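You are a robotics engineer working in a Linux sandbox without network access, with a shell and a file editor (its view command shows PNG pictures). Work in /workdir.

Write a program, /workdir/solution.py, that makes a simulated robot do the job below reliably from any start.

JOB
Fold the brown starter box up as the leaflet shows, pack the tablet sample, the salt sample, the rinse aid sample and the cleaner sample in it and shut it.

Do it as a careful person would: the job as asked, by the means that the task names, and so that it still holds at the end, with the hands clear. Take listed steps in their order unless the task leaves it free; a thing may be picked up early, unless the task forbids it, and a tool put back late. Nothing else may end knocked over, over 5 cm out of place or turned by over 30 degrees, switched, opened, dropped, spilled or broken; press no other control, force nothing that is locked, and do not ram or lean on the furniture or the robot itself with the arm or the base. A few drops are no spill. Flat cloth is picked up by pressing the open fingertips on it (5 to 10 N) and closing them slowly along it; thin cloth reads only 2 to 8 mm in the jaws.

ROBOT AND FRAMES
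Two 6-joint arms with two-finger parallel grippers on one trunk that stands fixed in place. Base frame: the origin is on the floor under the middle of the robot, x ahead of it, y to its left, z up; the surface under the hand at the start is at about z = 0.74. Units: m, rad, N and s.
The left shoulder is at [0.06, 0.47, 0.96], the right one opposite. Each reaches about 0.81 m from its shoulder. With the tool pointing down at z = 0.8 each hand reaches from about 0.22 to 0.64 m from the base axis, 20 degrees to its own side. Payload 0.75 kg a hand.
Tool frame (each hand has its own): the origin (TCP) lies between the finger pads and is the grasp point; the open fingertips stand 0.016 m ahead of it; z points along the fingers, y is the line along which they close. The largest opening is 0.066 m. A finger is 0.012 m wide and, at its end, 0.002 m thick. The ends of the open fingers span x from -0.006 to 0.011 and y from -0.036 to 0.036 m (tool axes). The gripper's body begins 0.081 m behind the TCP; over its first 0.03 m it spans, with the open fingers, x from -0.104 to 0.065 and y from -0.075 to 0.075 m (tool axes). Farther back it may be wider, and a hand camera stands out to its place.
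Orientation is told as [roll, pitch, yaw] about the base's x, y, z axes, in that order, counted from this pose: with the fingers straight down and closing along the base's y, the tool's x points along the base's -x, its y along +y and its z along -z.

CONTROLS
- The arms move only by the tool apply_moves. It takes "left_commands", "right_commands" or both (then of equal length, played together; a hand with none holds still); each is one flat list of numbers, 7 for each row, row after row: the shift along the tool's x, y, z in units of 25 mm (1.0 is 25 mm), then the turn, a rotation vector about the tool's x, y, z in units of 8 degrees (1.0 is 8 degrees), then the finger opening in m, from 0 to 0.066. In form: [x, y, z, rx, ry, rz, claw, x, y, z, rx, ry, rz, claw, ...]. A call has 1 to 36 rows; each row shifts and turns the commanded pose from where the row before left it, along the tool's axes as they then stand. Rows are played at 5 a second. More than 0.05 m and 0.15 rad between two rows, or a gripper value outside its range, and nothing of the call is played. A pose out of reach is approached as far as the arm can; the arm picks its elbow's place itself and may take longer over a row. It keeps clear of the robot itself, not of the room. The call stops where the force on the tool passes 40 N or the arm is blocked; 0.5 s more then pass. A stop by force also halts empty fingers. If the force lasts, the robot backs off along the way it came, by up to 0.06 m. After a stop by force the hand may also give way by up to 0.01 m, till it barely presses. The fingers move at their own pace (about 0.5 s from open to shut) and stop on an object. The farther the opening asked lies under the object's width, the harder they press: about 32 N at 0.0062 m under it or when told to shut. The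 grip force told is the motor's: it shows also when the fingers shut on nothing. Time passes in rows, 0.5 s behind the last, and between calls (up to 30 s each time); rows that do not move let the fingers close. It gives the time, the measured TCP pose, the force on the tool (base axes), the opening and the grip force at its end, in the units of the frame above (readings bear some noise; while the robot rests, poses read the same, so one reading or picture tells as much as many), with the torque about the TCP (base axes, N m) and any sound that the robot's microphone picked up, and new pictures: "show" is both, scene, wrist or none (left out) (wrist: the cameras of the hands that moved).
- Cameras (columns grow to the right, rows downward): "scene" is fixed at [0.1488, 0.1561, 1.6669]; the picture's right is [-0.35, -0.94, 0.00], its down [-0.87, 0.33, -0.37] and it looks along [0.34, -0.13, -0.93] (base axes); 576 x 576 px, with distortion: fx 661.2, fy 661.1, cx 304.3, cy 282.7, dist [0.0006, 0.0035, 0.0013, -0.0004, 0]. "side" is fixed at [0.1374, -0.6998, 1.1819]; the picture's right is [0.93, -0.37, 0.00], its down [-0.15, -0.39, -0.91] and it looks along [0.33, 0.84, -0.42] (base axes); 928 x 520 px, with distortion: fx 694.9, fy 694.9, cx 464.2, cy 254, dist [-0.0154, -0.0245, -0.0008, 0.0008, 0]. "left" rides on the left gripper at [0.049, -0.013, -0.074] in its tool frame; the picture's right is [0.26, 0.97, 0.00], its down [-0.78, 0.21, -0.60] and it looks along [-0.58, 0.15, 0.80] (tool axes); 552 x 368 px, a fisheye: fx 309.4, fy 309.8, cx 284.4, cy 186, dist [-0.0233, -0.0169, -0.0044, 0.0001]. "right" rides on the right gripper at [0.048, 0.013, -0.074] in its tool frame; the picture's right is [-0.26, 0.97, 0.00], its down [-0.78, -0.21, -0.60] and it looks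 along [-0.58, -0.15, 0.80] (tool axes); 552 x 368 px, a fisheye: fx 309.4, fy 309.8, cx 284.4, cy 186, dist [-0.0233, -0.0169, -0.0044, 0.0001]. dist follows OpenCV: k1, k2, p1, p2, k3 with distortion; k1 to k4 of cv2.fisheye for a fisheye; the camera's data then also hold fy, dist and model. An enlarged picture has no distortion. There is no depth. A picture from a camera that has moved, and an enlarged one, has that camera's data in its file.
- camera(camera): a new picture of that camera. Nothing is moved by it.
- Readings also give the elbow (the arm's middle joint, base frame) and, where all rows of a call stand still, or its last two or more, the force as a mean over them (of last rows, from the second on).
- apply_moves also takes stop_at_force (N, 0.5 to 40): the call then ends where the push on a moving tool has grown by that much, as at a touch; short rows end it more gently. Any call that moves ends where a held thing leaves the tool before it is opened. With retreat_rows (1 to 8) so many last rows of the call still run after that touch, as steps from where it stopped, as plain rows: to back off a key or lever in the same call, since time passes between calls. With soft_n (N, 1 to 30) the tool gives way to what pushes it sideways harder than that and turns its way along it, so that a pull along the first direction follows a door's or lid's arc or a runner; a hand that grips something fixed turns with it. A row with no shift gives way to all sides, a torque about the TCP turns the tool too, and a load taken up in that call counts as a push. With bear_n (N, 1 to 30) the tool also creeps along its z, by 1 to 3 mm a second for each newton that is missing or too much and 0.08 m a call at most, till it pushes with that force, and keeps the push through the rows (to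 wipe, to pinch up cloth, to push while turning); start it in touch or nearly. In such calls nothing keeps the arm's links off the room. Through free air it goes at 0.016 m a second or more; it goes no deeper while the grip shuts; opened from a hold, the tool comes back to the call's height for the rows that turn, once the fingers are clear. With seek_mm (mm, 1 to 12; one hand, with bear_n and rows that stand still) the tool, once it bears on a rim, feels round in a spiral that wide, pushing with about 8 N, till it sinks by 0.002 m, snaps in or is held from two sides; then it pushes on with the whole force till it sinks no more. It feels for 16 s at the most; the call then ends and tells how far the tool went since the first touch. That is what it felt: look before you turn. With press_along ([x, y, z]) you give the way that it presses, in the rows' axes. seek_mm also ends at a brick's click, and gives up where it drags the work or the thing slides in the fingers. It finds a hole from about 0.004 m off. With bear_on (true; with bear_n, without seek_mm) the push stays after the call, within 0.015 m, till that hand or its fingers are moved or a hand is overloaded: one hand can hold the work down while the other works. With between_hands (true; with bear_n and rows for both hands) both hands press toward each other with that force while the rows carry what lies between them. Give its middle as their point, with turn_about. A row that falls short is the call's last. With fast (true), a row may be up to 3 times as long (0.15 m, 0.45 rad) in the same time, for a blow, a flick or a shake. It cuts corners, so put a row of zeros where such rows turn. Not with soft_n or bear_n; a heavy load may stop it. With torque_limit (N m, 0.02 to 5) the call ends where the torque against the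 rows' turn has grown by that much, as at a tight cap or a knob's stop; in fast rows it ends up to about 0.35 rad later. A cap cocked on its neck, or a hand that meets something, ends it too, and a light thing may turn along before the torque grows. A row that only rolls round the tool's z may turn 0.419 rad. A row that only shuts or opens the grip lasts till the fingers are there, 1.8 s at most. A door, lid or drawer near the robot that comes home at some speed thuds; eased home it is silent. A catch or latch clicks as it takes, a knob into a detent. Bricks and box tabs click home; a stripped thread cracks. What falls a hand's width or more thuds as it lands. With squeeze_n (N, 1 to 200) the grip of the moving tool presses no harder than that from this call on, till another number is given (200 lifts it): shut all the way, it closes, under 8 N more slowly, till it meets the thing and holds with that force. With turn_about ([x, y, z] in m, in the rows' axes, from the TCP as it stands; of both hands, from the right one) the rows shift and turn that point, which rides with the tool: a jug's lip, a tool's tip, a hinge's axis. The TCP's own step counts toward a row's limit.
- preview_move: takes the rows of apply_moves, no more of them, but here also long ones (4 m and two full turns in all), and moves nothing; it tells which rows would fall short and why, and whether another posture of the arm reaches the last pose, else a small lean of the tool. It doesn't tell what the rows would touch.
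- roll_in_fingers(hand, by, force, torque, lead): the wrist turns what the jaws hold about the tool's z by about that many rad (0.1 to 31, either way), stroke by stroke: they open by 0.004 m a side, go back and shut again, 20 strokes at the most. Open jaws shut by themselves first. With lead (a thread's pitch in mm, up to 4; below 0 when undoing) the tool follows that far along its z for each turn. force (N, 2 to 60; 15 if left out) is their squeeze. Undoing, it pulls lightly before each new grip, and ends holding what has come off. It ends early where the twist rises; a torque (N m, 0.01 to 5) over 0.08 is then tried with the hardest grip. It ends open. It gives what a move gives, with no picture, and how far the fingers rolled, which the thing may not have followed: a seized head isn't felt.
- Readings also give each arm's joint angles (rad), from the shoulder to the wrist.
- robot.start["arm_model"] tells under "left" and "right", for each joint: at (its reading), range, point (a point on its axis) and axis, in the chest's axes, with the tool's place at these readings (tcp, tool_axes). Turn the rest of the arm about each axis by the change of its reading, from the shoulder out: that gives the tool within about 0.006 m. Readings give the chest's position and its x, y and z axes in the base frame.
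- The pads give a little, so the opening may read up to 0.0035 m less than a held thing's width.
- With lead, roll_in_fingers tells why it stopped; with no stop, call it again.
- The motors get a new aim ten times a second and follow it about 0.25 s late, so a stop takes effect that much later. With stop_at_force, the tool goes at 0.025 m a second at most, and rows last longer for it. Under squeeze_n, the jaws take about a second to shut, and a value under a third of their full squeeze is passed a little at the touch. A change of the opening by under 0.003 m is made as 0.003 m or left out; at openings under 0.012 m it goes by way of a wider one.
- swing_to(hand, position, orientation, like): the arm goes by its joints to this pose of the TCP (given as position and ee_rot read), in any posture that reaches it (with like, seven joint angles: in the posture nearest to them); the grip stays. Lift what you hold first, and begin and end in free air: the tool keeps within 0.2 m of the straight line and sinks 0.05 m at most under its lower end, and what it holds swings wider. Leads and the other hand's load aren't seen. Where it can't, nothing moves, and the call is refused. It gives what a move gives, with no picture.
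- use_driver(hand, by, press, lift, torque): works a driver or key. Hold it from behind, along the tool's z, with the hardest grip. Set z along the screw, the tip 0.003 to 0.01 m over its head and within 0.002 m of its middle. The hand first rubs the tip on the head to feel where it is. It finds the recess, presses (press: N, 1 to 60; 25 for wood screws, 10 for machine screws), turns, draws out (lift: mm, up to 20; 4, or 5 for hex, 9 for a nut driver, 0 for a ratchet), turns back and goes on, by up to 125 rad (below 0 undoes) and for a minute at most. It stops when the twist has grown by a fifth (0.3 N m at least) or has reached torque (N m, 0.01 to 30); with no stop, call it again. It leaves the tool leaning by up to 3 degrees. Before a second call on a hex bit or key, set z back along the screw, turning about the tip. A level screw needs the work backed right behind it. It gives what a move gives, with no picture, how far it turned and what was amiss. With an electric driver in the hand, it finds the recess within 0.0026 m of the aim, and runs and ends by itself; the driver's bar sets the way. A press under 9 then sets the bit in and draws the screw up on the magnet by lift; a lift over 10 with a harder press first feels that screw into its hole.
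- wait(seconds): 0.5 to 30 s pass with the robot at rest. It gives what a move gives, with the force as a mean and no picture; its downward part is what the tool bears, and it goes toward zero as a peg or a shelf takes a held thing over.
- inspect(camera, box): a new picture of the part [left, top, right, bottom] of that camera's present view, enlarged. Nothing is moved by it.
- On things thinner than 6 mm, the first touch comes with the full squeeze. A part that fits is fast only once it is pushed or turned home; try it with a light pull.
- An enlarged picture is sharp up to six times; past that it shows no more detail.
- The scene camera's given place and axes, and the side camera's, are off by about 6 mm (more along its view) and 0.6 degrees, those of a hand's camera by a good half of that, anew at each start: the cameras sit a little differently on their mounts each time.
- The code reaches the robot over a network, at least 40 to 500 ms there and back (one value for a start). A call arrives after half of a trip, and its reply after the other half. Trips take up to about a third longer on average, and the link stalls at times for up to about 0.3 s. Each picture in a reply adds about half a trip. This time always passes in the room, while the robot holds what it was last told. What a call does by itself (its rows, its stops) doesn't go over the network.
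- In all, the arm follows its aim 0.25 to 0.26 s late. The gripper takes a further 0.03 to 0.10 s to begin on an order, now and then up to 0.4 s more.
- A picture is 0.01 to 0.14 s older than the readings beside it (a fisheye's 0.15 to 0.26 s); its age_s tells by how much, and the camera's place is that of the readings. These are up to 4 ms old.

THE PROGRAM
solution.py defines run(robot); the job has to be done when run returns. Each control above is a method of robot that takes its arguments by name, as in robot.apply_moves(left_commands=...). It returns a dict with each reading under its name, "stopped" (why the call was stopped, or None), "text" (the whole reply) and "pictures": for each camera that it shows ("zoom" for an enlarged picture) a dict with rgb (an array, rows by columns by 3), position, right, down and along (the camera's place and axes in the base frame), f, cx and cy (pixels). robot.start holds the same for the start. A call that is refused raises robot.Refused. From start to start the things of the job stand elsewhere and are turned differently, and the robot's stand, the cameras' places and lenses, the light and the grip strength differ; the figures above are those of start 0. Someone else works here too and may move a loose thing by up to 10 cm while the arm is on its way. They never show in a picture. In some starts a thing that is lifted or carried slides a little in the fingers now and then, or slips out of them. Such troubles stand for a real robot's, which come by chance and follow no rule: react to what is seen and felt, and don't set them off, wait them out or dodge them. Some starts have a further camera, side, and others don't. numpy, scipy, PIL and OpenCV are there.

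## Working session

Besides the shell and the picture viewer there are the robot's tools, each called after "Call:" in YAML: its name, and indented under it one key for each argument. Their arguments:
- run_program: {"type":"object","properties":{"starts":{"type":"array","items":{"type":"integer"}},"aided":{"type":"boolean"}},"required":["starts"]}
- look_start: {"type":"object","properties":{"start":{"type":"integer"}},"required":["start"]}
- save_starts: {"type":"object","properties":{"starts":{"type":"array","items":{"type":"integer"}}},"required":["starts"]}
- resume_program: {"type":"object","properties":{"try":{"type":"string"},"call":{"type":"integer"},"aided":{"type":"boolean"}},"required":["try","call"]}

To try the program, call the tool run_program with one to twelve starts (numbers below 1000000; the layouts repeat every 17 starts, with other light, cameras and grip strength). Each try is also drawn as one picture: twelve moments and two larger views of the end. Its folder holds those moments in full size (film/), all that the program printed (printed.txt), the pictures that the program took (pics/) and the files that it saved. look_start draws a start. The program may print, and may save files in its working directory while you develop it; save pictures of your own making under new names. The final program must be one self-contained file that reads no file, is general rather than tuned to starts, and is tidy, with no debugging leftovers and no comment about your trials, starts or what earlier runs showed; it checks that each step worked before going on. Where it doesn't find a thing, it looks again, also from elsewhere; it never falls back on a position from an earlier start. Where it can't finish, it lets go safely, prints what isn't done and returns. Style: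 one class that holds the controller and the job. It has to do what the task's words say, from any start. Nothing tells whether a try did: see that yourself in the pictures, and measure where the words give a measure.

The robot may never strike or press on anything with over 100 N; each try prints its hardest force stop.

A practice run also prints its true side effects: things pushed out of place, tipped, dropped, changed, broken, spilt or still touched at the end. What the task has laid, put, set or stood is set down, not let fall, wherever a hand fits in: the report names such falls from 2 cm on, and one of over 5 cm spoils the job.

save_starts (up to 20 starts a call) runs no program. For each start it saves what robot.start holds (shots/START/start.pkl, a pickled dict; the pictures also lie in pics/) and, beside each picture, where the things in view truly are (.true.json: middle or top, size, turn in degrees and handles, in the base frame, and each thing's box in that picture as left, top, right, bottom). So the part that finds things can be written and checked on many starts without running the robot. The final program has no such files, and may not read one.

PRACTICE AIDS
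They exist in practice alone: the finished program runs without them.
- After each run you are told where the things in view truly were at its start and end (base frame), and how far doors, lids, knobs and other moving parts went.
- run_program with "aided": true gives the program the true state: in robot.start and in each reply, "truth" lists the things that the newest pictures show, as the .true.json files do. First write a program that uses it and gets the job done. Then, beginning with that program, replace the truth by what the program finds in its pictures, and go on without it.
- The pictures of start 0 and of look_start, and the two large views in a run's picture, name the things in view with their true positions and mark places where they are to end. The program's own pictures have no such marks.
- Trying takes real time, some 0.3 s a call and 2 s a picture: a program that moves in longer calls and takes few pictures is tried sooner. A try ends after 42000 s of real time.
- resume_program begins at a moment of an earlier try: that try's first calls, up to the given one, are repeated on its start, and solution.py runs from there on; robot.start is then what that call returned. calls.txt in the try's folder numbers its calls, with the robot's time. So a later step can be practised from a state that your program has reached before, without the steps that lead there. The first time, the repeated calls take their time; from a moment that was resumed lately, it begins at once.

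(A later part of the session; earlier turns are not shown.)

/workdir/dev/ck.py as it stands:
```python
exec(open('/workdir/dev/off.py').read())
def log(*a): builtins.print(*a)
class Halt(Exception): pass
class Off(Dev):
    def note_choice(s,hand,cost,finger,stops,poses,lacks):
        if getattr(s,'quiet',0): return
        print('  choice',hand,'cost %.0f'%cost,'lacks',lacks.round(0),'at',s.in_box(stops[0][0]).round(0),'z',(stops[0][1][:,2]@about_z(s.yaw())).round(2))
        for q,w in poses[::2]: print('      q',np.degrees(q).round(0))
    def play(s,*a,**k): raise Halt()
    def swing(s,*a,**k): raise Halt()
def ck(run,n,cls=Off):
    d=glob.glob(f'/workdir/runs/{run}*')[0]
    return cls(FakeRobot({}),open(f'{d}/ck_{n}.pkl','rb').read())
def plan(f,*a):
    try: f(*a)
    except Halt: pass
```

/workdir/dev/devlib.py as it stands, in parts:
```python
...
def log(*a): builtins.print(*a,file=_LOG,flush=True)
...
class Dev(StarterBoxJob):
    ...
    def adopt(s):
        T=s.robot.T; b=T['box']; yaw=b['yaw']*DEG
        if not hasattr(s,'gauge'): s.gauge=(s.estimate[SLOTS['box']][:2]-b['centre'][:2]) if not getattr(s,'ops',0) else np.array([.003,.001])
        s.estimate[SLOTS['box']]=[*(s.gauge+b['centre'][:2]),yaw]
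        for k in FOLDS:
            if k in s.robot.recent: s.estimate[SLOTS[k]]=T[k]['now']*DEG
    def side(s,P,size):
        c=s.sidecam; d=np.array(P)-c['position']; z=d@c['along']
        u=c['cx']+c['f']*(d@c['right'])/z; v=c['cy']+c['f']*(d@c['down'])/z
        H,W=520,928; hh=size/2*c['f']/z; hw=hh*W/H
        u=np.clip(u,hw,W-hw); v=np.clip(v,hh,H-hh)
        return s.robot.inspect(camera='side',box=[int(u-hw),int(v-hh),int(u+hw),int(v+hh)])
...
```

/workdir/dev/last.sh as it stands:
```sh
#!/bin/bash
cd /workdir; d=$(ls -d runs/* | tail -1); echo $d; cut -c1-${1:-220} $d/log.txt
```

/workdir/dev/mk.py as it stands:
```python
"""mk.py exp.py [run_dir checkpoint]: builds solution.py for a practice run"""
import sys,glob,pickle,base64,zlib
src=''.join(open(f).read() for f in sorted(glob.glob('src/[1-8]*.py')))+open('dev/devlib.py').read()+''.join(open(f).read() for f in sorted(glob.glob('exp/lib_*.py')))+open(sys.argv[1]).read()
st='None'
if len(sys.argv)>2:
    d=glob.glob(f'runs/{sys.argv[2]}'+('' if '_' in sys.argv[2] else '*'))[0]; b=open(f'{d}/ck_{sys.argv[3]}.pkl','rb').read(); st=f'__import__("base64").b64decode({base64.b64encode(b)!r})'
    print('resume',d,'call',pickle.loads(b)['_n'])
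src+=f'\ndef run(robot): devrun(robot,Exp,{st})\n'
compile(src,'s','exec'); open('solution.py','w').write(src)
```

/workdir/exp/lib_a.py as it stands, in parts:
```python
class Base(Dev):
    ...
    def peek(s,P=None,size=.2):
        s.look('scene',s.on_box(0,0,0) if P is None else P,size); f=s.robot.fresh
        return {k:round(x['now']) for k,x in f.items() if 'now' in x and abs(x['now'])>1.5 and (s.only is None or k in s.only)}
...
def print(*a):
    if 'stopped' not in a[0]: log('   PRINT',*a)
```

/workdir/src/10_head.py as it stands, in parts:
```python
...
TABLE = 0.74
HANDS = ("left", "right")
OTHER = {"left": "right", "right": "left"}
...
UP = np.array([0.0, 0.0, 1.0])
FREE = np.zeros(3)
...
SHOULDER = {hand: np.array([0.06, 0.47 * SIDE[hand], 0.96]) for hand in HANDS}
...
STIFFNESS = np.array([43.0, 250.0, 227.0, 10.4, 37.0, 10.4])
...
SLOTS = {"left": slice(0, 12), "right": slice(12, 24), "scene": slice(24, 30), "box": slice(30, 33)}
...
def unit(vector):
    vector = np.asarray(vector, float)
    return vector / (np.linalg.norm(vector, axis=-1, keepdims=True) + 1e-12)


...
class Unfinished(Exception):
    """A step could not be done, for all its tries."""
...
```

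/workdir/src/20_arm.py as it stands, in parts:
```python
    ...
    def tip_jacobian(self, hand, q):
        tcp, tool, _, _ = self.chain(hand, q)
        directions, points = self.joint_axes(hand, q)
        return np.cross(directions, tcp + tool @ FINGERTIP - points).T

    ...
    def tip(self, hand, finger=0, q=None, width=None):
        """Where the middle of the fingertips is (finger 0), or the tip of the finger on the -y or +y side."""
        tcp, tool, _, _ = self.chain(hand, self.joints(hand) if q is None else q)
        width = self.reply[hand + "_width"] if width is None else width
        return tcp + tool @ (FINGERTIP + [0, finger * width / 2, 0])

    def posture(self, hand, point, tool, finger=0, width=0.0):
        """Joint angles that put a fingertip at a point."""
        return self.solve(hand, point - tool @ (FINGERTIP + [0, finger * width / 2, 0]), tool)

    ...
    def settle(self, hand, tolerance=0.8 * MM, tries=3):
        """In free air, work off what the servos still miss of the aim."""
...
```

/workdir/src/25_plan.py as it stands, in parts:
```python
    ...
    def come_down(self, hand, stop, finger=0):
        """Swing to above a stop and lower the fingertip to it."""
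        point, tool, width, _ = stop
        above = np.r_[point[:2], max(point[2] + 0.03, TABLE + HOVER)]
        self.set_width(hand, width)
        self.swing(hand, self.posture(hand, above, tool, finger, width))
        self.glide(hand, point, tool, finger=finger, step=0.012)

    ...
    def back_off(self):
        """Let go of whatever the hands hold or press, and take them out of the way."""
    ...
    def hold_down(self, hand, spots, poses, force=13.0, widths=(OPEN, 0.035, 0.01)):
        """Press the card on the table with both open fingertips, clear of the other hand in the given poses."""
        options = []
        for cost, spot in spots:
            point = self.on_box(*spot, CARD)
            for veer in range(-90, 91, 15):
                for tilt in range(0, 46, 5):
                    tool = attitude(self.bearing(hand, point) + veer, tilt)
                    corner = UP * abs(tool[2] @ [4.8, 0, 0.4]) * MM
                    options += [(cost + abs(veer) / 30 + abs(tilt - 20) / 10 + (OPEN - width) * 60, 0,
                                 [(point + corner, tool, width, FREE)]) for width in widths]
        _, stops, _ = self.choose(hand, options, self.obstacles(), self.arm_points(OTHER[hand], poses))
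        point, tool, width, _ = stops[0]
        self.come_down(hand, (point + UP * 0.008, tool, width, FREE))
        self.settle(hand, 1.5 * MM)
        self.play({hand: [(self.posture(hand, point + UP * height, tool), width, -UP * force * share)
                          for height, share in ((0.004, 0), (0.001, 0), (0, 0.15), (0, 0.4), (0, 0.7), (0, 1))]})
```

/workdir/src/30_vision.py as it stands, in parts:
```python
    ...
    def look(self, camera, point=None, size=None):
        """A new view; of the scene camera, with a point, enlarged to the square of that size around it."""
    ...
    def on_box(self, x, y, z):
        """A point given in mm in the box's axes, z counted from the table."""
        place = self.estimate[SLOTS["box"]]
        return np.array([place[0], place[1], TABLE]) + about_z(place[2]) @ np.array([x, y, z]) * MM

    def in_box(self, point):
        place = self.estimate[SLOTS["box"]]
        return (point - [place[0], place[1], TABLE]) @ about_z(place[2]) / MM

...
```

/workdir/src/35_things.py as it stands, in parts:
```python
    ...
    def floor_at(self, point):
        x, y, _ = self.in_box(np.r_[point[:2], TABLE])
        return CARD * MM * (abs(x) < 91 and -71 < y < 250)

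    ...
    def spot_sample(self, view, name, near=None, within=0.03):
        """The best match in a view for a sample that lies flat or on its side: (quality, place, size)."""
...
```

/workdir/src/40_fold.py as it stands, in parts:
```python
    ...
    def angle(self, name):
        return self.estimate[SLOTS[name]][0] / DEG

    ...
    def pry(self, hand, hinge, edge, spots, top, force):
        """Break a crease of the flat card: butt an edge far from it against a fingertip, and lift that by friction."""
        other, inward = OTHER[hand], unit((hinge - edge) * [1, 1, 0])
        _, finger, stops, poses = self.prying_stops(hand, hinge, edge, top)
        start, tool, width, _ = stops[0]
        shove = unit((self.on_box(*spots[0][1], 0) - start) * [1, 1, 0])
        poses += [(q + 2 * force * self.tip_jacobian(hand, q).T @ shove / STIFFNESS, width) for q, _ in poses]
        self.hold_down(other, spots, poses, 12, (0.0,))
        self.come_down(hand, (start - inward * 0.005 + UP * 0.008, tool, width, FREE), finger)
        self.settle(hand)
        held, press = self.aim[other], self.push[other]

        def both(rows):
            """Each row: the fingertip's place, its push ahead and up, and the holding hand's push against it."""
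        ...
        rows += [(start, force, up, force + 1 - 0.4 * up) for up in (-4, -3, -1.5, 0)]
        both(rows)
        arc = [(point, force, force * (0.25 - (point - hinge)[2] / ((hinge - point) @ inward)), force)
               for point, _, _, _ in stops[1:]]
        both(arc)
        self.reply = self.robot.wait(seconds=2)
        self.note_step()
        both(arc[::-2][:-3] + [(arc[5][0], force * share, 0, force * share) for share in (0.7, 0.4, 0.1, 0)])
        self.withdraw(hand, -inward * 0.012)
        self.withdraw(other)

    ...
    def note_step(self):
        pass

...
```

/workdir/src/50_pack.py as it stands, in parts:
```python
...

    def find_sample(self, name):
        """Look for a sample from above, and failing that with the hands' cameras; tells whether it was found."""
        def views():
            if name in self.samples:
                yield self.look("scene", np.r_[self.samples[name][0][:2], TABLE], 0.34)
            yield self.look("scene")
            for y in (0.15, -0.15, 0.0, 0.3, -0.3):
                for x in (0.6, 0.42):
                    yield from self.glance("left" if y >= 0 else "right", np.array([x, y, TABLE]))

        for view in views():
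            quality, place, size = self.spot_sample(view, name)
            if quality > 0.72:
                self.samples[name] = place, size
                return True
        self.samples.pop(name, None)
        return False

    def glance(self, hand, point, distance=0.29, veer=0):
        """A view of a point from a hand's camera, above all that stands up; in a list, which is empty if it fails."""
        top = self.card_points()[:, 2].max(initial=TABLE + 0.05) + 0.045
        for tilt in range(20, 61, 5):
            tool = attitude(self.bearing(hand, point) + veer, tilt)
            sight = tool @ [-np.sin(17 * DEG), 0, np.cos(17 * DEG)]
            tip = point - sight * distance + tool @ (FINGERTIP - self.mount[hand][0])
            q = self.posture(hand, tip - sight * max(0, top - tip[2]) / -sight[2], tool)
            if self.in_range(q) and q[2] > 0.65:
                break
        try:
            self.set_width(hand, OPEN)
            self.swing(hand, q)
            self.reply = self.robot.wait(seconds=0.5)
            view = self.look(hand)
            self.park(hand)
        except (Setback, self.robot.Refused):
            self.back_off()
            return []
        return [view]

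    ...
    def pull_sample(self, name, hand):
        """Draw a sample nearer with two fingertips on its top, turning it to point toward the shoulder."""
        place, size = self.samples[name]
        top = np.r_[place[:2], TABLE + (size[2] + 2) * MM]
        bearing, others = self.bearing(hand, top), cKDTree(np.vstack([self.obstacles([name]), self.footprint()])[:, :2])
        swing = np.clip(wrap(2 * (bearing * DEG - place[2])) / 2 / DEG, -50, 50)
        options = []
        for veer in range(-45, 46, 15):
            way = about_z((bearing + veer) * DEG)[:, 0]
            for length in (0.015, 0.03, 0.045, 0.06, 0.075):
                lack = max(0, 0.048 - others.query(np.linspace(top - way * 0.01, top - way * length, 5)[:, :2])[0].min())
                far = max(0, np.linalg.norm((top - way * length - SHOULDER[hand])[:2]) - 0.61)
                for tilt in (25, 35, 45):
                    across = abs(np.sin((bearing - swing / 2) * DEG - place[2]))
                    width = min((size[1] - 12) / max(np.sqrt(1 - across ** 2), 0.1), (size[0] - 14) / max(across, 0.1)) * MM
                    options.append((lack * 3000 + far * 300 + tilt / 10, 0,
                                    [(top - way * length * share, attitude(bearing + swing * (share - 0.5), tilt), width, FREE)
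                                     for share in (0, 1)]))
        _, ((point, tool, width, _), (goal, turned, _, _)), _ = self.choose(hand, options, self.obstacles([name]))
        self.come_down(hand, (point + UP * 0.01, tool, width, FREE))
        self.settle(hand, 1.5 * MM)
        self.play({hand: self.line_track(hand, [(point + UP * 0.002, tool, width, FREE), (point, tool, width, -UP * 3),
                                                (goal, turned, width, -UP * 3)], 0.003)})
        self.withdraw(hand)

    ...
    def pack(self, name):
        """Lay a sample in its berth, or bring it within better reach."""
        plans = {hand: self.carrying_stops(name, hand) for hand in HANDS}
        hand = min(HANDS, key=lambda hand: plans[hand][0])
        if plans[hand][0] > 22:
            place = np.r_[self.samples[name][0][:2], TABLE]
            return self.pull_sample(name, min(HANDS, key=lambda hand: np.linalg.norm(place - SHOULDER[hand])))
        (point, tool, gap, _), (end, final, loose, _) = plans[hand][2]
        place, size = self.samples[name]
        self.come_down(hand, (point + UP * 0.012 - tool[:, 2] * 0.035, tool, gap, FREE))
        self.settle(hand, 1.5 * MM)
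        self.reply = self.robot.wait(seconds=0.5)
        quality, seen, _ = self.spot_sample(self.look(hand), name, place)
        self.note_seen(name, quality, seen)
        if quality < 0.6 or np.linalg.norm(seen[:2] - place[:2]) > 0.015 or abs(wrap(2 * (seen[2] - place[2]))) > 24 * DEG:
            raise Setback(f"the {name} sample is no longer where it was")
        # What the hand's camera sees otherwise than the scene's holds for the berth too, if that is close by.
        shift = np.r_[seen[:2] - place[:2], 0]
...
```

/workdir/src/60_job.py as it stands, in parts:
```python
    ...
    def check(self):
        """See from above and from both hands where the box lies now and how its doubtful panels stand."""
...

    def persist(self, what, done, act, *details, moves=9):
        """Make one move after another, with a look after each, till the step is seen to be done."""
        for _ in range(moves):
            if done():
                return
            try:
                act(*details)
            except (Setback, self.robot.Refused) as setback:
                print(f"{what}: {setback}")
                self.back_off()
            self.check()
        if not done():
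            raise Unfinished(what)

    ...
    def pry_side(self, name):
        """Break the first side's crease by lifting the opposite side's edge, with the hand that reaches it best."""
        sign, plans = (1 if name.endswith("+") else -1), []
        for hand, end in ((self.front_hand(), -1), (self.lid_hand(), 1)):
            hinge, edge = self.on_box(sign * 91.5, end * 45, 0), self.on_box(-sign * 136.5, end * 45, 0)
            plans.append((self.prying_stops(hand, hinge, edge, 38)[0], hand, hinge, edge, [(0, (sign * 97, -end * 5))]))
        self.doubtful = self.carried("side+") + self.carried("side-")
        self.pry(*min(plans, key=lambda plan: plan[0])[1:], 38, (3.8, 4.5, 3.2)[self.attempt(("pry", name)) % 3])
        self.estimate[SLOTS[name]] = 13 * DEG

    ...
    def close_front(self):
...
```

View /workdir/view/a.png

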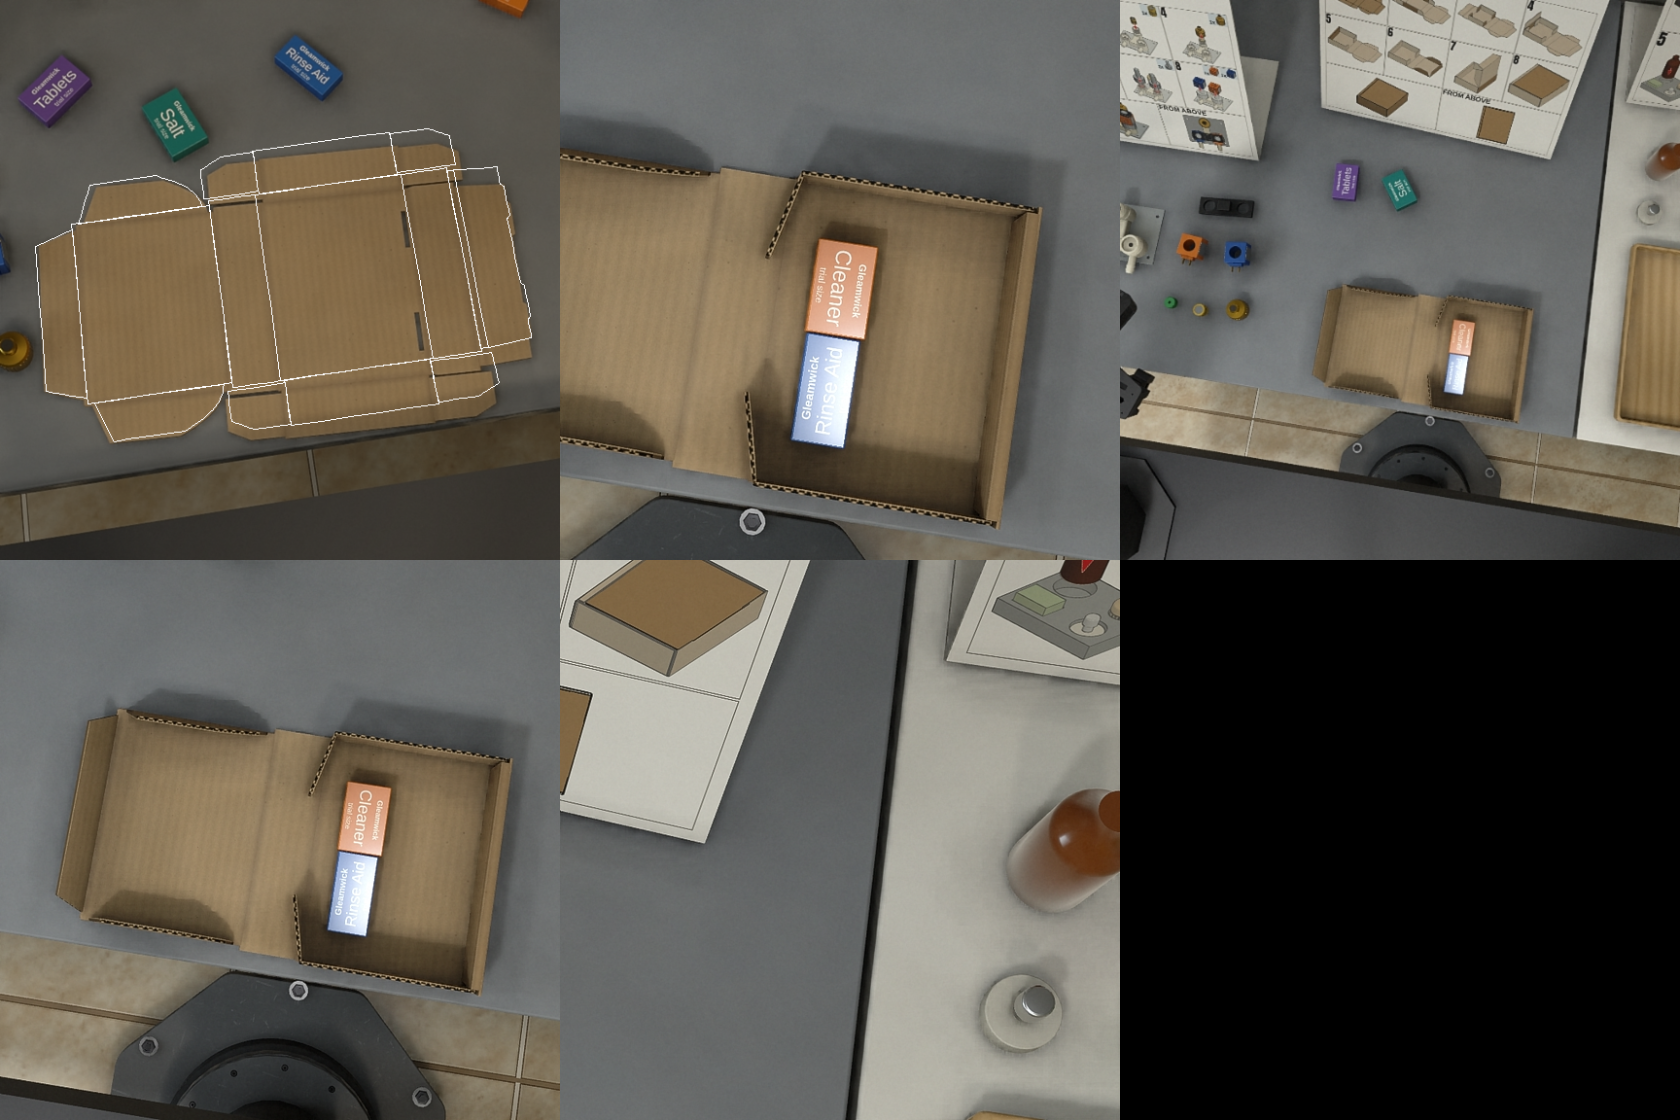

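```bash
cd /workdir && python3 - <<'E'
p='src/50_pack.py'; s=open(p).read()
a=s.index('    def find_sample('); b=s.index('    def glance(')
s=s[:a]+'''    def find_sample(self, name):
        """Look for a sample where it was last, then all over the table, from above and with the hands' cameras."""
        last = np.r_[self.samples[name][0][:2], TABLE] if name in self.samples else None

        def views():
            if last is not None:
                yield self.look("scene", last, 0.34)
                yield from self.glance(self.nearer_hand(last), last)
            yield self.look("scene")
            for y in (0.15, -0.15, 0.0, 0.3, -0.3):
                for x in (0.6, 0.42):
                    yield from self.glance("left" if y >= 0 else "right", np.array([x, y, TABLE]))

        best = (0.65, None, None)
        for view in views():
            quality, place, size = self.spot_sample(view, name)
            if quality > 0:
                expected = last is not None and np.linalg.norm(place[:2] - last[:2]) < 0.015
                best = max(best, (quality + 0.06 * expected - 0.1 * (place[0] > 0.76), place, size), key=lambda match: match[0])
            if best[0] > 0.84:
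                break
        self.samples.pop(name, None)
        if best[1] is not None:
            self.samples[name] = best[1:]

    @staticmethod
    def nearer_hand(point):
        return min(HANDS, key=lambda hand: np.linalg.norm(point - SHOULDER[hand]))

'''+s[b:]
s=s.replace("""        if plans[hand][0] > 22:
            place = np.r_[self.samples[name][0][:2], TABLE]
            return self.pull_sample(name, min(HANDS, key=lambda hand: np.linalg.norm(place - SHOULDER[hand])))
        (point, tool, gap, _), (end, final, loose, _) = plans[hand][2]
        place, size = self.samples[name]
""","""        place, size = self.samples[name]
        if plans[hand][0] > 22 and self.floor_at(place) == 0:
            return self.pull_sample(name, self.nearer_hand(np.r_[place[:2], TABLE]))
        (point, tool, gap, _), (end, final, loose, _) = plans[hand][2]
""")
open(p,'w').write(s)
E
cat > exp/a.py <<'E'
class Exp(Base):
    probe=False
    def hold_down(s,*a): super().hold_down(*a); s.probe=True
    def withdraw(s,*a): s.probe=False; super().withdraw(*a)
    def play(s,tracks,**k):
        if not s.probe: return super().play(tracks,**k)
        n=max(len(t) for t in tracks.values())
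        for i in range(0,min(n,17),4):
            super().play({h:t[i:i+4] for h,t in tracks.items()},**k)
            pk=s.peek(s.on_box(100,0,0),.3); b=s.robot.T['box']
            log(i,n,' '.join('%s aim %s tip %s push %s'%(h[0],s.in_box(s.tip(h,f,s.aim[h],s.width[h])).round(1),s.in_box(s.tip(h,f)).round(1),s.push[h].round(1)) for h,f in(('right',s.fg),('left',0))),'box',((np.array(b['centre'][:2])+s.gauge-s.estimate[SLOTS['box']][:2])*1e3).round(1),pk)
            if len(tracks)>1 and s.sidecam: s.side(s.on_box(136,-45,0),.09)
        if n>20: raise Unfinished()
    def prying_stops(s,h,*a):
        r=super().prying_stops(h,*a)
        if h=='right': s.fg=r[1]
        return r
    def main(s):
        log(s.sidecam is not None); s.pry_side('side-'); s.check()
E
python3 dev/mk.py exp/a.py 094_start5 2
```

```text
resume runs/094_start5 call 116
```

Call:
resume_program:
  try: "094_start5"
  call: 116
  aided: true

```text
start 5: the program ran to its end; ended at 255 s after 72 calls; force stops 0; side effects: none; picture: runs/095_start5/film.png
truly, at the start (base frame, m): brown starter box middle [0.378, -0.123, 0.741], turned -1.0 degrees; tablet sample middle [0.614, 0.151, 0.749], turned -50.0 degrees; brown starter box inside top [0.378, -0.122, 0.743], turned -1.0 degrees; salt sample middle [0.561, 0.038, 0.749], turned -157.0 degrees; rinse aid sample middle [0.602, -0.102, 0.749], turned -140.0 degrees; cleaner sample middle [0.658, -0.312, 0.749], turned -125.0 degrees; brown starter box inner wall middle [0.376, -0.269, 0.741], turned to 0.0 degrees (shut 90.0, open 0.0); brown starter box wall top middle [0.376, -0.244, 0.741], turned to -0.0 degrees (shut 90.0, open 0.0); brown starter box front wall middle [0.377, -0.218, 0.741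], turned to -0.0 degrees (shut 90.0, open 0.0); brown starter box right front ear middle [0.491, -0.221, 0.741], turned to -0.0 degrees (shut 90.0, open 0.0); brown starter box left lid wing middle [0.276, 0.064, 0.741], turned to 0.0 degrees (shut 90.0, open 0.0); brown starter box left front ear middle [0.263, -0.219, 0.741], turned to -0.0 degrees (shut 90.0, open 0.0); brown starter box lid middle [0.38, 0.06, 0.741], turned to 0.0 degrees (shut 90.0, open 0.0); brown starter box left back ear middle [0.265, -0.029, 0.741], turned to 0.0 degrees (shut 90.0, open 0.0); brown starter box right side middle [0.492, -0.125, 0.741], turned to 0.0 degrees (shut 90.0, open 0.0); brown starter box lid flap middle [0.38, 0.144, 0.741], turned to 0.0 degrees (shut 90.0, open 0.0)
truly, at the end (base frame, m): brown starter box middle [0.374, -0.105, 0.741], turned -3.0 degrees; tablet sample middle [0.614, 0.151, 0.749], turned -50.0 degrees; brown starter box inside top [0.374, -0.103, 0.743], turned -3.0 degrees; salt sample middle [0.561, 0.038, 0.749], turned -157.0 degrees; rinse aid sample middle [0.602, -0.102, 0.749], turned -140.0 degrees; cleaner sample middle [0.658, -0.312, 0.749], turned -125.0 degrees; green flow restrictor middle [0.353, 0.33, 0.746], turned -90.0 degrees; inlet valve body middle [0.452, 0.44, 0.765], turned -90.0 degrees; yellow strainer middle [0.348, 0.275, 0.75], turned -90.0 degrees; orange coil middle [0.446, 0.311, 0.755], turned -95.0 degrees; bamboo tray middle [0.423, -0.563, 0.751], turned -90.0 degrees; steel plunger middle [0.433, 0.588, 0.765], turned -90.0 degrees; brown starter box inner wall middle [0.365, -0.251, 0.742], turned to -0.0 degrees (shut 90.0, open 0.0); brass hose adapter middle [0.358, 0.212, 0.759], turned -90.0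 degrees; brown starter box wall top middle [0.367, -0.225, 0.742], turned to 0.1 degrees (shut 90.0, open 0.0); plunger block middle [0.433, 0.61, 0.748], turned -90.0 degrees
truly, parts that move: brown starter box inner wall turns from 90 (shut) to 0 (open) degrees: 0 at the start, 0 to 0 on the way, -0 at the end; brown starter box wall top turns from 90 (shut) to 0 (open) degrees: -0 at the start, -0 to 0.1 on the way, 0.1 at the end; brown starter box front wall turns from 90 (shut) to 0 (open) degrees: -0 at the start, -0 to 0.1 on the way, 0 at the end; brown starter box right front ear turns from 90 (shut) to 0 (open) degrees: -0 at the start, -0 to -0 on the way, 0 at the end; brown starter box left lid wing turns from 90 (shut) to 0 (open) degrees: 0 at the start, 0 to 0.2 on the way, 0.2 at the end; brown starter box left front ear turns from 90 (shut) to 0 (open) degrees: -0 at the start, -0 to 0.1 on the way, 0.1 at the end; brown starter box lid turns from 90 (shut) to 0 (open) degrees: 0 at the start, -0.1 to 0 on the way, -0 at the end; brown starter box left back ear turns from 90 (shut) to 0 (open) degrees: 0 at the start, 0 to 0.1 on the way, 0.1 at the end
```

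```bash
cd /workdir && dev/last.sh 220; ls runs/095*/pics | tail -30 | tr '\n' ' '
```

```text
runs/095_start5
True
0 1 r aim [ -95.8 -307.5  210. ] tip [ -97.1 -307.6  211. ] push [0. 0. 0.] l aim [-97.   5.   5.] tip [-96.7   7.3   3.7] push [ -0.  -0. -12.] box [0. 0.] {}
0 9 r aim [141.5 -45.   64.9] tip [143.  -44.2  66.7] push [0. 0. 0.] l aim [-97.   5.   5.] tip [-96.8   7.4   3.7] push [ -0.  -0. -12.] box [0. 0.] {}
4 9 r aim [141.5 -45.   19.9] tip [142.3 -44.6  22. ] push [0. 0. 0.] l aim [-97.   5.   5.] tip [-96.8   7.4   3.7] push [ -0.  -0. -12.] box [0. 0.] {}
8 9 r aim [141.5 -45.    8.6] tip [141.8 -44.9  10.5] push [0. 0. 0.] l aim [-97.   5.   5.] tip [-96.8   7.5   3.7] push [ -0.  -0. -12.] box [0. 0.] {}
0 1 r aim [141.5 -45.    8.6] tip [141.4 -44.8   7.9] push [0. 0. 0.] l aim [-97.   5.   5.] tip [-96.8   7.5   3.7] push [ -0.  -0. -12.] box [0. 0.] {}
0 17 r aim [140.5 -45.    0.6] tip [142.1 -45.3  -0.6] push [-0.  0. -5.] l aim [-97.   5.   5.] tip [-96.7   7.5   3.6] push [  0.  -0. -12.] box [0. 0.] {}
4 17 r aim [136.5 -45.    0.6] tip [135.  -46.3   0.1] push [-3.5  0.8 -5. ] l aim [-97.   5.   5.] tip [-84.2  11.1   4. ] push [  6.3  -1.3 -12. ] box [-2.  1.] {}
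8 17 r aim [136.5 -45.    0.6] tip [134.6 -46.2   0.2] push [-4.4  0.9 -5. ] l aim [-97.   5.   5.] tip [-66.3  18.2   4. ] push [  7.8  -1.7 -12. ] box [-2.  2.] {}
12 17 r aim [136.5 -45.    0.6] tip [129.5 -36.9   2.1] push [-4.4  0.9 -1.5] l aim [-97.   5.   5.] tip [-66.6  18.6   3.7] push [  6.   -1.3 -12. ] box [-6. -2.] {}
16 17 r aim [136.5 -45.    0.6] tip [111.2 -17.4   3.9] push [-4.4  0.9  0. ] l aim [-97.   5.   5.] tip [-66.8  18.5   3.6] push [  5.4  -1.2 -12. ] box [-6. -2.] {}
0 20 r aim [135.3 -45.   24.4] tip [109.5 -17.7  23.6] push [-4.4  0.9  0.6] l aim [-97.   5.   5.] tip [-66.8  18.5   3.6] push [  4.4  -0.9 -12. ] box [-6. -2.] {}
4 20 r aim [129.7 -45.   55.7] tip [106.1 -20.6  54.1] push [-4.4  0.9 -0. ] l aim [-97.   5.   5.] tip [-66.7  18.6   3.6] push [  4.4  -0.9 -12. ] box [-6. -2.] {}
8 20 r aim [119.9 -45.   86. ] tip [ 95.9 -22.5  82.4] push [-4.4  0.9 -0.7] l aim [-97.   5.   5.] tip [-66.8  18.5   3.6] push [  4.4  -0.9 -12. ] box [-6. -2.] {}
12 20 r aim [106.  -45.  114.6] tip [ 81.8 -20.8 109.6] push [-4.4  0.9 -1.5] l aim [-97.   5.   5.] tip [-66.8  18.5   3.6] push [  4.4  -0.9 -12. ] box [-6. -2.] {}
16 20 r aim [ 88.2 -45.  141. ] tip [ 63.8 -23.9 136.3] push [-4.4  0.9 -2.4] l aim [-97.   5.   5.] tip [-66.8  18.6   3.6] push [  4.4  -0.9 -12. ] box [-6. -2.] {}
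0 11 r aim [113.4 -45.  100.5] tip [ 86.8 -19.3  99.8] push [-4.4  0.9 -1.1] l aim [-97.   5.   5.] tip [-66.7  18.6   3.6] push [  4.4  -0.9 -12. ] box [-6. -2.] {}
4 11 r aim [133.  -45.   40.2] tip [115.  -26.8  42. ] push [-3.1  0.7  0. ] l aim [-97.   5.   5.] tip [-66.7  18.5   3.6] push [  3.1  -0.7 -12. ] box [-6. -2.] {}
8 11 r aim [133.  -45.   40.2] tip [131.8 -44.1  39.8] push [0. 0. 0.] l aim [-97.   5.   5.] tip [-70.3  19.1   3.6] push [  0.  -0. -12.] box [-9. -1.] {}
 2 c188 t255 pry | top  =>  @373,-103,-3 d[-14, -4, -3]
186_zoom.json 186_zoom.png 188_zoom.json 188_zoom.png 189_zoom.json 189_zoom.png 191_zoom.json 191_zoom.png 192_zoom.json 192_zoom.png 194_zoom.json 194_zoom.png 196_zoom.json 196_zoom.png 198_zoom.json 198_zoom.png 200_zoom.json 200_zoom.png 201_zoom.json 201_zoom.png 203_zoom.json 203_zoom.png 204_zoom.json 204_zoom.png 210_zoom.json 210_zoom.png 214_left.json 214_left.png 220_right.json 220_right.png 
```

```bash
cd /workdir && python3 - <<'E'
p='src/25_plan.py'; s=open(p).read()
s=s.replace('''(0, 0.4), (0, 0.7), (0, 1))]})
''','''(0, 0.4), (0, 0.7), (0, 1))]})
        return point
''')
open(p,'w').write(s)
E
cat > exp/a.py <<'E'
class Exp(Base):
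    def st(s,tag,hand,finger):
        pk=s.peek(s.on_box(0,0,0),.45); b=s.robot.T['box']
        log('  ',tag,'pick',((s.tip(hand,finger)-s.tip(hand,finger,s.aim[hand],s.width[hand]))*1e3).round(1),'anch',((s.tip(OTHER[hand])-s.tip(OTHER[hand],0,s.aim[OTHER[hand]]))*1e3).round(1),'F',np.round(s.reply[OTHER[hand]+'_contact_force']),'box',((np.array(b['centre'][:2])+s.gauge-s.estimate[SLOTS['box']][:2])*1e3).round(1),b['yaw'],pk)
    def pry2(s,hand,y,off,force,excess,share_a,Fa=12,top=12):
        log('VAR',y,off,force,excess,share_a,Fa)
        hinge,edge=s.on_box(-91.5,y,0),s.on_box(136.5,y,0)
        other, inward = OTHER[hand], unit((hinge - edge) * [1, 1, 0])
        _, finger, stops, poses = s.prying_stops(hand, hinge, edge, top)
        start, tool, width, _ = stops[0]
        s.verbose=1; held_at=s.hold_down(other, [(0,(-100,y+off))], poses, Fa, (0.0,)); s.verbose=0
        shove = unit((held_at - start) * [1, 1, 0])
        s.come_down(hand, (start - inward * 0.005 + UP * 0.008, tool, width, FREE), finger)
        s.settle(hand)
        held, press = s.aim[other], s.push[other]
        def both(rows):
            s.play({hand: [(s.posture(hand, point, tool, finger, width), width, shove * ahead + UP * up) for point, ahead, up, _ in rows],
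                       other: [(held, 0.0, press - shove * against) for _, _, _, against in rows]})
        rows = [(start - inward * 0.004 + UP * height, 0, up, 0) for height, up in ((0.004, 0), (0.001, 0), (0, -2), (0, -5))]
        rows += [(start, force * share, -5, (force*share_a + excess) * share) for share in (0.2, 0.4, 0.6, 0.8, 1, 1, 1, 1, 1)]
        both(rows); s.st('loaded',hand,finger)
        both([(start, force, up, force*share_a -excess/5 * up) for up in (-4, -3, -1.5, 0)]); s.st('freed ',hand,finger)
        arc = [(point, force, force * (0.25 - (point - hinge)[2] / ((hinge - point) @ inward)), force*share_a) for point, _, _, _ in stops[1:]]
        both(arc); s.st('top   ',hand,finger)
        both([(arc[-2][0], force * share, 0, force*share_a * share) for share in (0.7, 0.4, 0.1, 0)])
        s.withdraw(hand, -inward * 0.012); s.withdraw(other)
        s.look('scene',s.on_box(0,0,0),.5); s.adopt()
    def main(s):
        for v in ((-45,50,3.5,0,.8),(-45,0,3.5,0,.8),(-45,0,3.5,1.5,.8),(-45,25,3.5,0,.5),(-45,0,5,0,.6)):
            s.pry2('right',*v)
E
python3 dev/mk.py exp/a.py 094_start5 2
```

```text
resume runs/094_start5 call 116
```

Call:
resume_program:
  try: "094_start5"
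  call: 116
  aided: true

```text
start 5: the program ran to its end; ended at 364 s after 106 calls; force stops 0; side effects: none; picture: runs/096_start5/film.png
truly, at the start (base frame, m): brown starter box middle [0.378, -0.123, 0.741], turned -1.0 degrees; tablet sample middle [0.614, 0.151, 0.749], turned -50.0 degrees; brown starter box inside top [0.378, -0.122, 0.743], turned -1.0 degrees; salt sample middle [0.561, 0.038, 0.749], turned -157.0 degrees; rinse aid sample middle [0.602, -0.102, 0.749], turned -140.0 degrees; cleaner sample middle [0.658, -0.312, 0.749], turned -125.0 degrees; brown starter box inner wall middle [0.376, -0.269, 0.741], turned to 0.0 degrees (shut 90.0, open 0.0); brown starter box wall top middle [0.376, -0.244, 0.741], turned to -0.0 degrees (shut 90.0, open 0.0); brown starter box front wall middle [0.377, -0.218, 0.741], turned to -0.0 degrees (shut 90.0, open 0.0); brown starter box right front ear middle [0.491, -0.221, 0.741], turned to -0.0 degrees (shut 90.0, open 0.0); brown starter box left lid wing middle [0.276, 0.064, 0.741], turned to 0.0 degrees (shut 90.0, open 0.0); brown starter box left front ear middle [0.263, -0.219, 0.741], turned to -0.0 degrees (shut 90.0, open 0.0); brown starter box lid middle [0.38, 0.06, 0.741], turned to 0.0 degrees (shut 90.0, open 0.0); brown starter box left back ear middle [0.265, -0.029, 0.741], turned to 0.0 degrees (shut 90.0, open 0.0); brown starter box right side middle [0.492, -0.125, 0.741], turned to 0.0 degrees (shut 90.0, open 0.0); brown starter box lid flap middle [0.38, 0.144, 0.741], turned to 0.0 degrees (shut 90.0, open 0.0)
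truly, at the end (base frame, m): brown starter box middle [0.387, -0.099, 0.742], turned 1.0 degrees; tablet sample middle [0.614, 0.151, 0.749], turned -50.0 degrees; brown starter box inside top [0.387, -0.097, 0.743], turned 1.0 degrees; salt sample middle [0.561, 0.038, 0.749], turned -157.0 degrees; rinse aid sample middle [0.602, -0.102, 0.749], turned -140.0 degrees; cleaner sample middle [0.658, -0.312, 0.749], turned -125.0 degrees; green flow restrictor middle [0.353, 0.33, 0.746], turned -90.0 degrees; inlet valve body middle [0.452, 0.44, 0.765], turned -90.0 degrees; yellow strainer middle [0.348, 0.275, 0.75], turned -90.0 degrees; orange coil middle [0.446, 0.311, 0.755], turned -95.0 degrees; bamboo tray middle [0.423, -0.563, 0.751], turned -90.0 degrees; steel plunger middle [0.433, 0.588, 0.765], turned -90.0 degrees; brass hose adapter middle [0.358, 0.212, 0.759], turned -90.0 degrees; brown starter box inner wall middle [0.389, -0.244, 0.742], turned to -0.1 degrees (shut 90.0, open 0.0); plunger block middle [0.433, 0.61, 0.748], turned -90.0 degrees; brown starter box wall top middle [0.389, -0.219, 0.742], turned to -0.0 degrees (shut 90.0, open 0.0)
truly, parts that move: brown starter box inner wall turns from 90 (shut) to 0 (open) degrees: 0 at the start, -0.1 to 0 on the way, -0.1 at the end; brown starter box wall top turns from 90 (shut) to 0 (open) degrees: -0 at the start, -0 to 0.1 on the way, -0 at the end; brown starter box front wall turns from 90 (shut) to 0 (open) degrees: -0 at the start, -0 to 1.9 on the way, 0.6 at the end; brown starter box right front ear turns from 90 (shut) to 0 (open) degrees: -0 at the start, -0 to 0.3 on the way, 0.3 at the end; brown starter box left lid wing turns from 90 (shut) to 0 (open) degrees: 0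 at the start, 0 to 1.4 on the way, 1.4 at the end; brown starter box left front ear turns from 90 (shut) to 0 (open) degrees: -0 at the start, -0 to 0.2 on the way, 0.2 at the end; brown starter box lid turns from 90 (shut) to 0 (open) degrees: 0 at the start, -0.1 to 0 on the way, -0 at the end; brown starter box left back ear turns from 90 (shut) to 0 (open) degrees: 0 at the start, 0 to 0.3 on the way, 0.3 at the end
```

```bash
cd /workdir && dev/last.sh 170
```

```text
runs/096_start5
VAR -45 50 3.5 0 0.8 12
  choice left cost 4 lacks [0. 0. 0. 0.] at [-100.    5.    5.] z [ 0.13 -0.32 -0.94] q [-68.  53.  67.  -0.  41.  -0.]
   loaded pick [ 0.4 -2.  -0.8] anch [ 1.1  0.9 -1.3] F [-3. -6. 13.] box [0. 0.] 0.0 {}
   freed  pick [0.7 0.6 4.3] anch [ 1.   0.9 -1.3] F [-3. -5. 15.] box [0. 0.] 0.0 {}
   top    pick [-19.7  18.7  -0.7] anch [ 1.2  1.  -1.5] F [-3. -5. 13.] box [0. 0.] 0.0 {}
VAR -45 0 3.5 0 0.8 12
  choice left cost 4 lacks [0. 0. 0. 0.] at [-100.  -45.    5.] z [ 0.15 -0.4  -0.91] q [-70.  60.  53.  -0.  42.  -0.]
   loaded pick [ 0.7 -2.6 -1.1] anch [ 0.3  1.  -1.4] F [-6.  2. 16.] box [0. 1.] 0.0 {}
   freed  pick [ 0.6 -2.7  1.3] anch [ 0.2  1.  -1.4] F [-6.  2. 17.] box [0. 0.] 0.0 {}
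   top    pick [ 0.7 -2.8  0.8] anch [ 0.2  1.  -1.4] F [-7.  1. 16.] box [-2.  0.] 0.0 {'side-': 12, 'side+': 3, 'front': 2, 'back': 3}
VAR -45 0 3.5 1.5 0.8 12
  choice left cost 4 lacks [0. 0. 0. 0.] at [-100.  -45.    5.] z [ 0.15 -0.4  -0.91] q [-70.  60.  53.   0.  42.   0.]
   loaded pick [ 0.8 -3.6 -1.4] anch [ 6.4  3.  -1. ] F [-4. -8. 12.] box [0. 1.] 0.0 {}
   freed  pick [ 0.9 -2.5 -0. ] anch [ 7.9  4.  -1.3] F [-6.  6. 14.] box [-1.  1.] 1.0 {}
   top    pick [ 0.2 -2.4  0.1] anch [ 7.5  4.1 -1.3] F [-5.  4. 13.] box [-3.  1.] 1.0 {'side-': 12, 'side+': 3, 'front': 2, 'back': 3}
VAR -45 25 3.5 0 0.5 12
  choice left cost 4 lacks [0. 0. 0. 0.] at [-100.  -20.    5.] z [ 0.12 -0.32 -0.94] q [-69.  58.  55.   0.  47.   0.]
   loaded pick [-0.  -1.6 -1.3] anch [ 1.1  0.3 -1.6] F [-7.  8. 15.] box [0. 1.] 1.0 {}
   freed  pick [-0.3 -0.3  0.6] anch [ 1.   0.4 -1.3] F [-4.  2. 14.] box [-1.  2.] 1.0 {}
   top    pick [-0.3 -0.5 -1.1] anch [ 0.8  0.4 -1.3] F [-5.  0. 15.] box [-3.  2.] 1.0 {'side-': 12, 'side+': 3, 'front': 2, 'back': 3}
VAR -45 0 5 0 0.6 12
  choice left cost 4 lacks [0. 0. 0. 0.] at [-100.  -45.    5.] z [ 0.14 -0.4  -0.91] q [-70.  60.  53.  -0.  42.   0.]
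   loaded pick [ 0.5 -0.9 -1. ] anch [-0.5  2.4 -1.3] F [ -0. -14.  14.] box [0. 1.] 1.0 {}
   freed  pick [ 0.3 -0.9  0.5] anch [-0.9  2.3 -1.3] F [ -2. -10.  14.] box [0. 1.] 1.0 {}
   top    pick [-0.9  0.1  3.7] anch [-1.3  2.3 -1.3] F [-2. -9. 15.] box [-3.  1.] 1.0 {'side-': 13, 'side+': 3, 'front': 2, 'back': 4}
```

```bash
cd /workdir && python3 - <<'E'
p='src/40_fold.py'; s=open(p).read()
a=s.index('        shove = unit((self.on_box(*spots[0][1], 0)'); b=s.index('        self.withdraw(hand, -inward * 0.012)')
s=s[:a]+'''        poses += [(q + 2 * force * self.tip_jacobian(hand, q).T @ inward / STIFFNESS, width) for q, _ in poses]
        shove = unit((self.hold_down(other, spots, poses, 12, (0.0,)) - start) * [1, 1, 0])
        self.come_down(hand, (start - inward * 0.005 + UP * 0.008, tool, width, FREE), finger)
        self.settle(hand)
        held, press = self.aim[other], self.push[other]

        def both(rows):
            """Each row: the fingertip's place, and its push ahead and up. The holding hand pushes against it."""
            self.play({hand: [(self.posture(hand, point, tool, finger, width), width, shove * ahead + UP * up)
                              for point, ahead, up in rows],
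                       other: [(held, 0.0, press - shove * ahead * 0.65) for _, ahead, _ in rows]})

        rows = [(start - inward * 0.004 + UP * height, 0, up) for height, up in ((0.004, 0), (0.001, 0), (0, -2), (0, -5))]
        rows += [(start, force * share, -5) for share in (0.2, 0.4, 0.6, 0.8, 1, 1, 1, 1, 1)]
        both(rows)
        both([(start, force, up) for up in (-4, -3, -2, -1, 0)])
        arc = [(point, force, force * (0.25 - (point - hinge)[2] / ((hinge - point) @ inward))) for point, _, _, _ in stops[1:]]
        both(arc)
        self.reply = self.robot.wait(seconds=2)
        self.note_step()
        both(arc[::-2][:-3] + [(arc[5][0], force * share, 0) for share in (0.7, 0.4, 0.1, 0)])
'''+s[b:]
open(p,'w').write(s)
p='src/60_job.py'; s=open(p).read()
s=s.replace("""            plans.append((self.prying_stops(hand, hinge, edge, 38)[0], hand, hinge, edge, [(0, (sign * 97, -end * 5))]))
""","""            spots = [(beside / 4, (sign * 99, end * (45 - beside))) for beside in (0, 15, 30)]
            plans.append((self.prying_stops(hand, hinge, edge, 38)[0], hand, hinge, edge, spots))
""")
s=s.replace("moves=9)","moves=14)")
open(p,'w').write(s)
E
python3 - <<'E'
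exec(open('/workdir/dev/ck.py').read())
for st,n in((0,15),(9,16),(7,16),(10,18),(11,16),(14,17),(16,17)):
    j=ck(f'094_start{st}',n); print(st,j._n,round(j.reply['time']),{k:round(j.angle(k)) for k in('side+','side-','ear+','ear-','front','top','inner')}, [l.split()[2:7] for l in open(f'runs/094_start{st}/log.txt') if 'STOP' in l and 'limit' in l][:2])
E
sed -n '612,636p' runs/091_start3/calls.txt | tr '\n' ';'
```

```text
0 491 801 {'side+': 70, 'side-': 71, 'ear+': 77, 'ear-': 76, 'front': 42, 'top': 18, 'inner': 1} []
9 519 836 {'side+': 74, 'side-': 75, 'ear+': 75, 'ear-': 74, 'front': 46, 'top': 13, 'inner': 1} []
7 511 850 {'side+': 70, 'side-': 69, 'ear+': 78, 'ear-': 77, 'front': 48, 'top': 9, 'inner': 1} [['376', 'stopped', 'in', 'row', '7'], ['529', 'stopped', 'in', 'row', '3']]
10 571 979 {'side+': 73, 'side-': 70, 'ear+': 78, 'ear-': 78, 'front': 51, 'top': 1, 'inner': 1} [['591', 'stopped', 'in', 'row', '3'], ['626', 'stopped', 'in', 'row', '3']]
11 525 965 {'side+': 79, 'side-': 71, 'ear+': 78, 'ear-': 77, 'front': 51, 'top': 1, 'inner': 1} [['543', 'stopped', 'in', 'row', '3']]
14 535 972 {'side+': 74, 'side-': 71, 'ear+': 74, 'ear-': 76, 'front': 48, 'top': 7, 'inner': 1} [['552', 'stopped', 'in', 'row', '1']]
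16 542 1013 {'side+': 75, 'side-': 77, 'ear+': 76, 'ear-': 79, 'front': 49, 'top': 6, 'inner': 1} [['558', 'stopped', 'in', 'row', '2']]
612 981.0 s camera;613 982.7 s swing_to;614 984.1 s apply_moves;615 985.7 s swing_to;616 986.8 s wait;617 986.8 s camera;618 988.5 s swing_to;619 993.7 s apply_moves;620 995.7 s swing_to;621 997.9 s apply_moves;622 998.7 s apply_moves;623 1000.5 s apply_moves;624 1001.4 s apply_moves;625 1003.0 s swing_to;626 1004.4 s apply_moves;627 1005.2 s apply_moves;628 1008.0 s apply_moves;629 1009.6 s apply_moves;630 1010.9 s apply_moves;631 1012.1 s apply_moves;632 1013.3 s apply_moves;633 1014.6 s apply_moves;634 1015.5 s apply_moves;635 1016.9 s apply_moves;636 1018.5 s apply_moves;
```

```bash
cd /workdir && cat > exp/a.py <<'E'
class Exp(Base):
    verbose=3; only=('front','top','inner','side+','side-','ear+','ear-')
    def side(s,P,size):
        if s.sidecam: super().side(s.on_box(0,-70,45),.2)
    def main(s):
        log(s.sidecam is not None)
        try: s.close_front()
        except Setback: s.back_off()
        s.check()
E
python3 dev/mk.py exp/a.py 094_start10 18
```

```text
resume runs/094_start10 call 571
```

Call:
resume_program:
  try: "094_start10"
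  call: 571
  aided: true

```text
start 10: the program ran to its end; ended at 1041 s after 51 calls; force stops 1, the hardest at 40 N; side effects: none; picture: runs/097_start10/film.png
truly, at the start (base frame, m): brown starter box middle [0.415, 0.012, 0.741], turned -174.0 degrees; tablet sample middle [0.655, 0.252, 0.749], turned -73.0 degrees; brown starter box inside top [0.415, 0.01, 0.743], turned -174.0 degrees; salt sample middle [0.629, 0.135, 0.749], turned -91.0 degrees; rinse aid sample middle [0.673, -0.157, 0.749], turned -172.0 degrees; cleaner sample middle [0.729, -0.252, 0.749], turned 52.0 degrees; brown starter box inner wall middle [0.399, 0.157, 0.741], turned to 0.0 degrees (shut 90.0, open 0.0); brown starter box wall top middle [0.401, 0.132, 0.741], turned to -0.0 degrees (shut 90.0, open 0.0); brown starter box front wall middle [0.404, 0.106, 0.741], turned to -0.0 degrees (shut 90.0, open 0.0); brass hose adapter middle [0.408, 0.312, 0.759], turned -90.0 degrees; brown starter box right front ear middle [0.291, 0.096, 0.741], turned to -0.0 degrees (shut 90.0, open 0.0); brown starter box left front ear middle [0.517, 0.121, 0.741], turned to -0.0 degrees (shut 90.0, open 0.0); blue coil middle [0.496, 0.329, 0.755], turned -83.0 degrees; yellow strainer middle [0.398, 0.375, 0.75], turned -90.0 degrees; brown starter box right side middle [0.301, -0.001, 0.741], turned to 0.0 degrees (shut 90.0, open 0.0); brown starter box left side middle [0.528, 0.025, 0.741], turned to 0.0 degrees (shut 90.0, open 0.0)
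truly, at the end (base frame, m): brown starter box middle [0.404, -0.019, 0.742], turned 178.0 degrees; tablet sample middle [0.655, 0.252, 0.749], turned -73.0 degrees; brown starter box inside top [0.404, -0.021, 0.743], turned 178.0 degrees; salt sample middle [0.629, 0.135, 0.749], turned -91.0 degrees; rinse aid sample middle [0.673, -0.157, 0.749], turned -172.0 degrees; cleaner sample middle [0.729, -0.252, 0.749], turned 52.0 degrees; yellow strainer middle [0.398, 0.375, 0.75], turned -90.0 degrees; green flow restrictor middle [0.403, 0.43, 0.746], turned -90.0 degrees; brass hose adapter middle [0.408, 0.312, 0.759], turned -90.0 degrees; bamboo tray middle [0.473, -0.463, 0.751], turned -90.0 degrees; brown starter box lid flap middle [0.394, -0.287, 0.742], turned to 0.1 degrees (shut 90.0, open 0.0); orange coil middle [0.496, 0.411, 0.755], turned -95.0 degrees; blue coil middle [0.496, 0.329, 0.755], turned -83.0 degrees; inlet valve body middle [0.502, 0.54, 0.765], turned -90.0 degrees; brown starter box right lid wing middle [0.293, -0.201, 0.742], turned to 1.2 degrees (shut 90.0, open 0.0); brown starter box lid middle [0.397, -0.202, 0.742], turned to -0.0 degrees (shut 90.0, open 0.0)
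truly, parts that move: brown starter box inner wall turns from 90 (shut) to 0 (open) degrees: 0 at the start, -0.1 to 12.6 on the way, 1 at the end; brown starter box wall top turns from 90 (shut) to 0 (open) degrees: -0 at the start, -0.1 to 59.2 on the way, 31.6 at the end; brown starter box front wall turns from 90 (shut) to 0 (open) degrees: -0 at the start, -0 to 100.3 on the way, 57.1 at the end; brown starter box right front ear turns from 90 (shut) to 0 (open) degrees: -0 at the start, -49 to 138.6 on the way, 81.5 at the end; brown starter box left front ear turns from 90 (shut) to 0 (open) degrees: -0 at the start, -25.6 to 138.8 on the way, 81.5 at the end; brown starter box right side turns from 90 (shut) to 0 (open) degrees: 0 at the start, 0 to 151.9 on the way, 74.8 at the end; brown starter box left side turns from 90 (shut) to 0 (open) degrees: 0 at the start, 0 to 145.3 on the way, 73.5 at the end; brown starter box lid flap turns from 90 (shut) to 0 (open) degrees: 0 at the start, -0.1 to 0.1 on the way, 0.1 at the end
```

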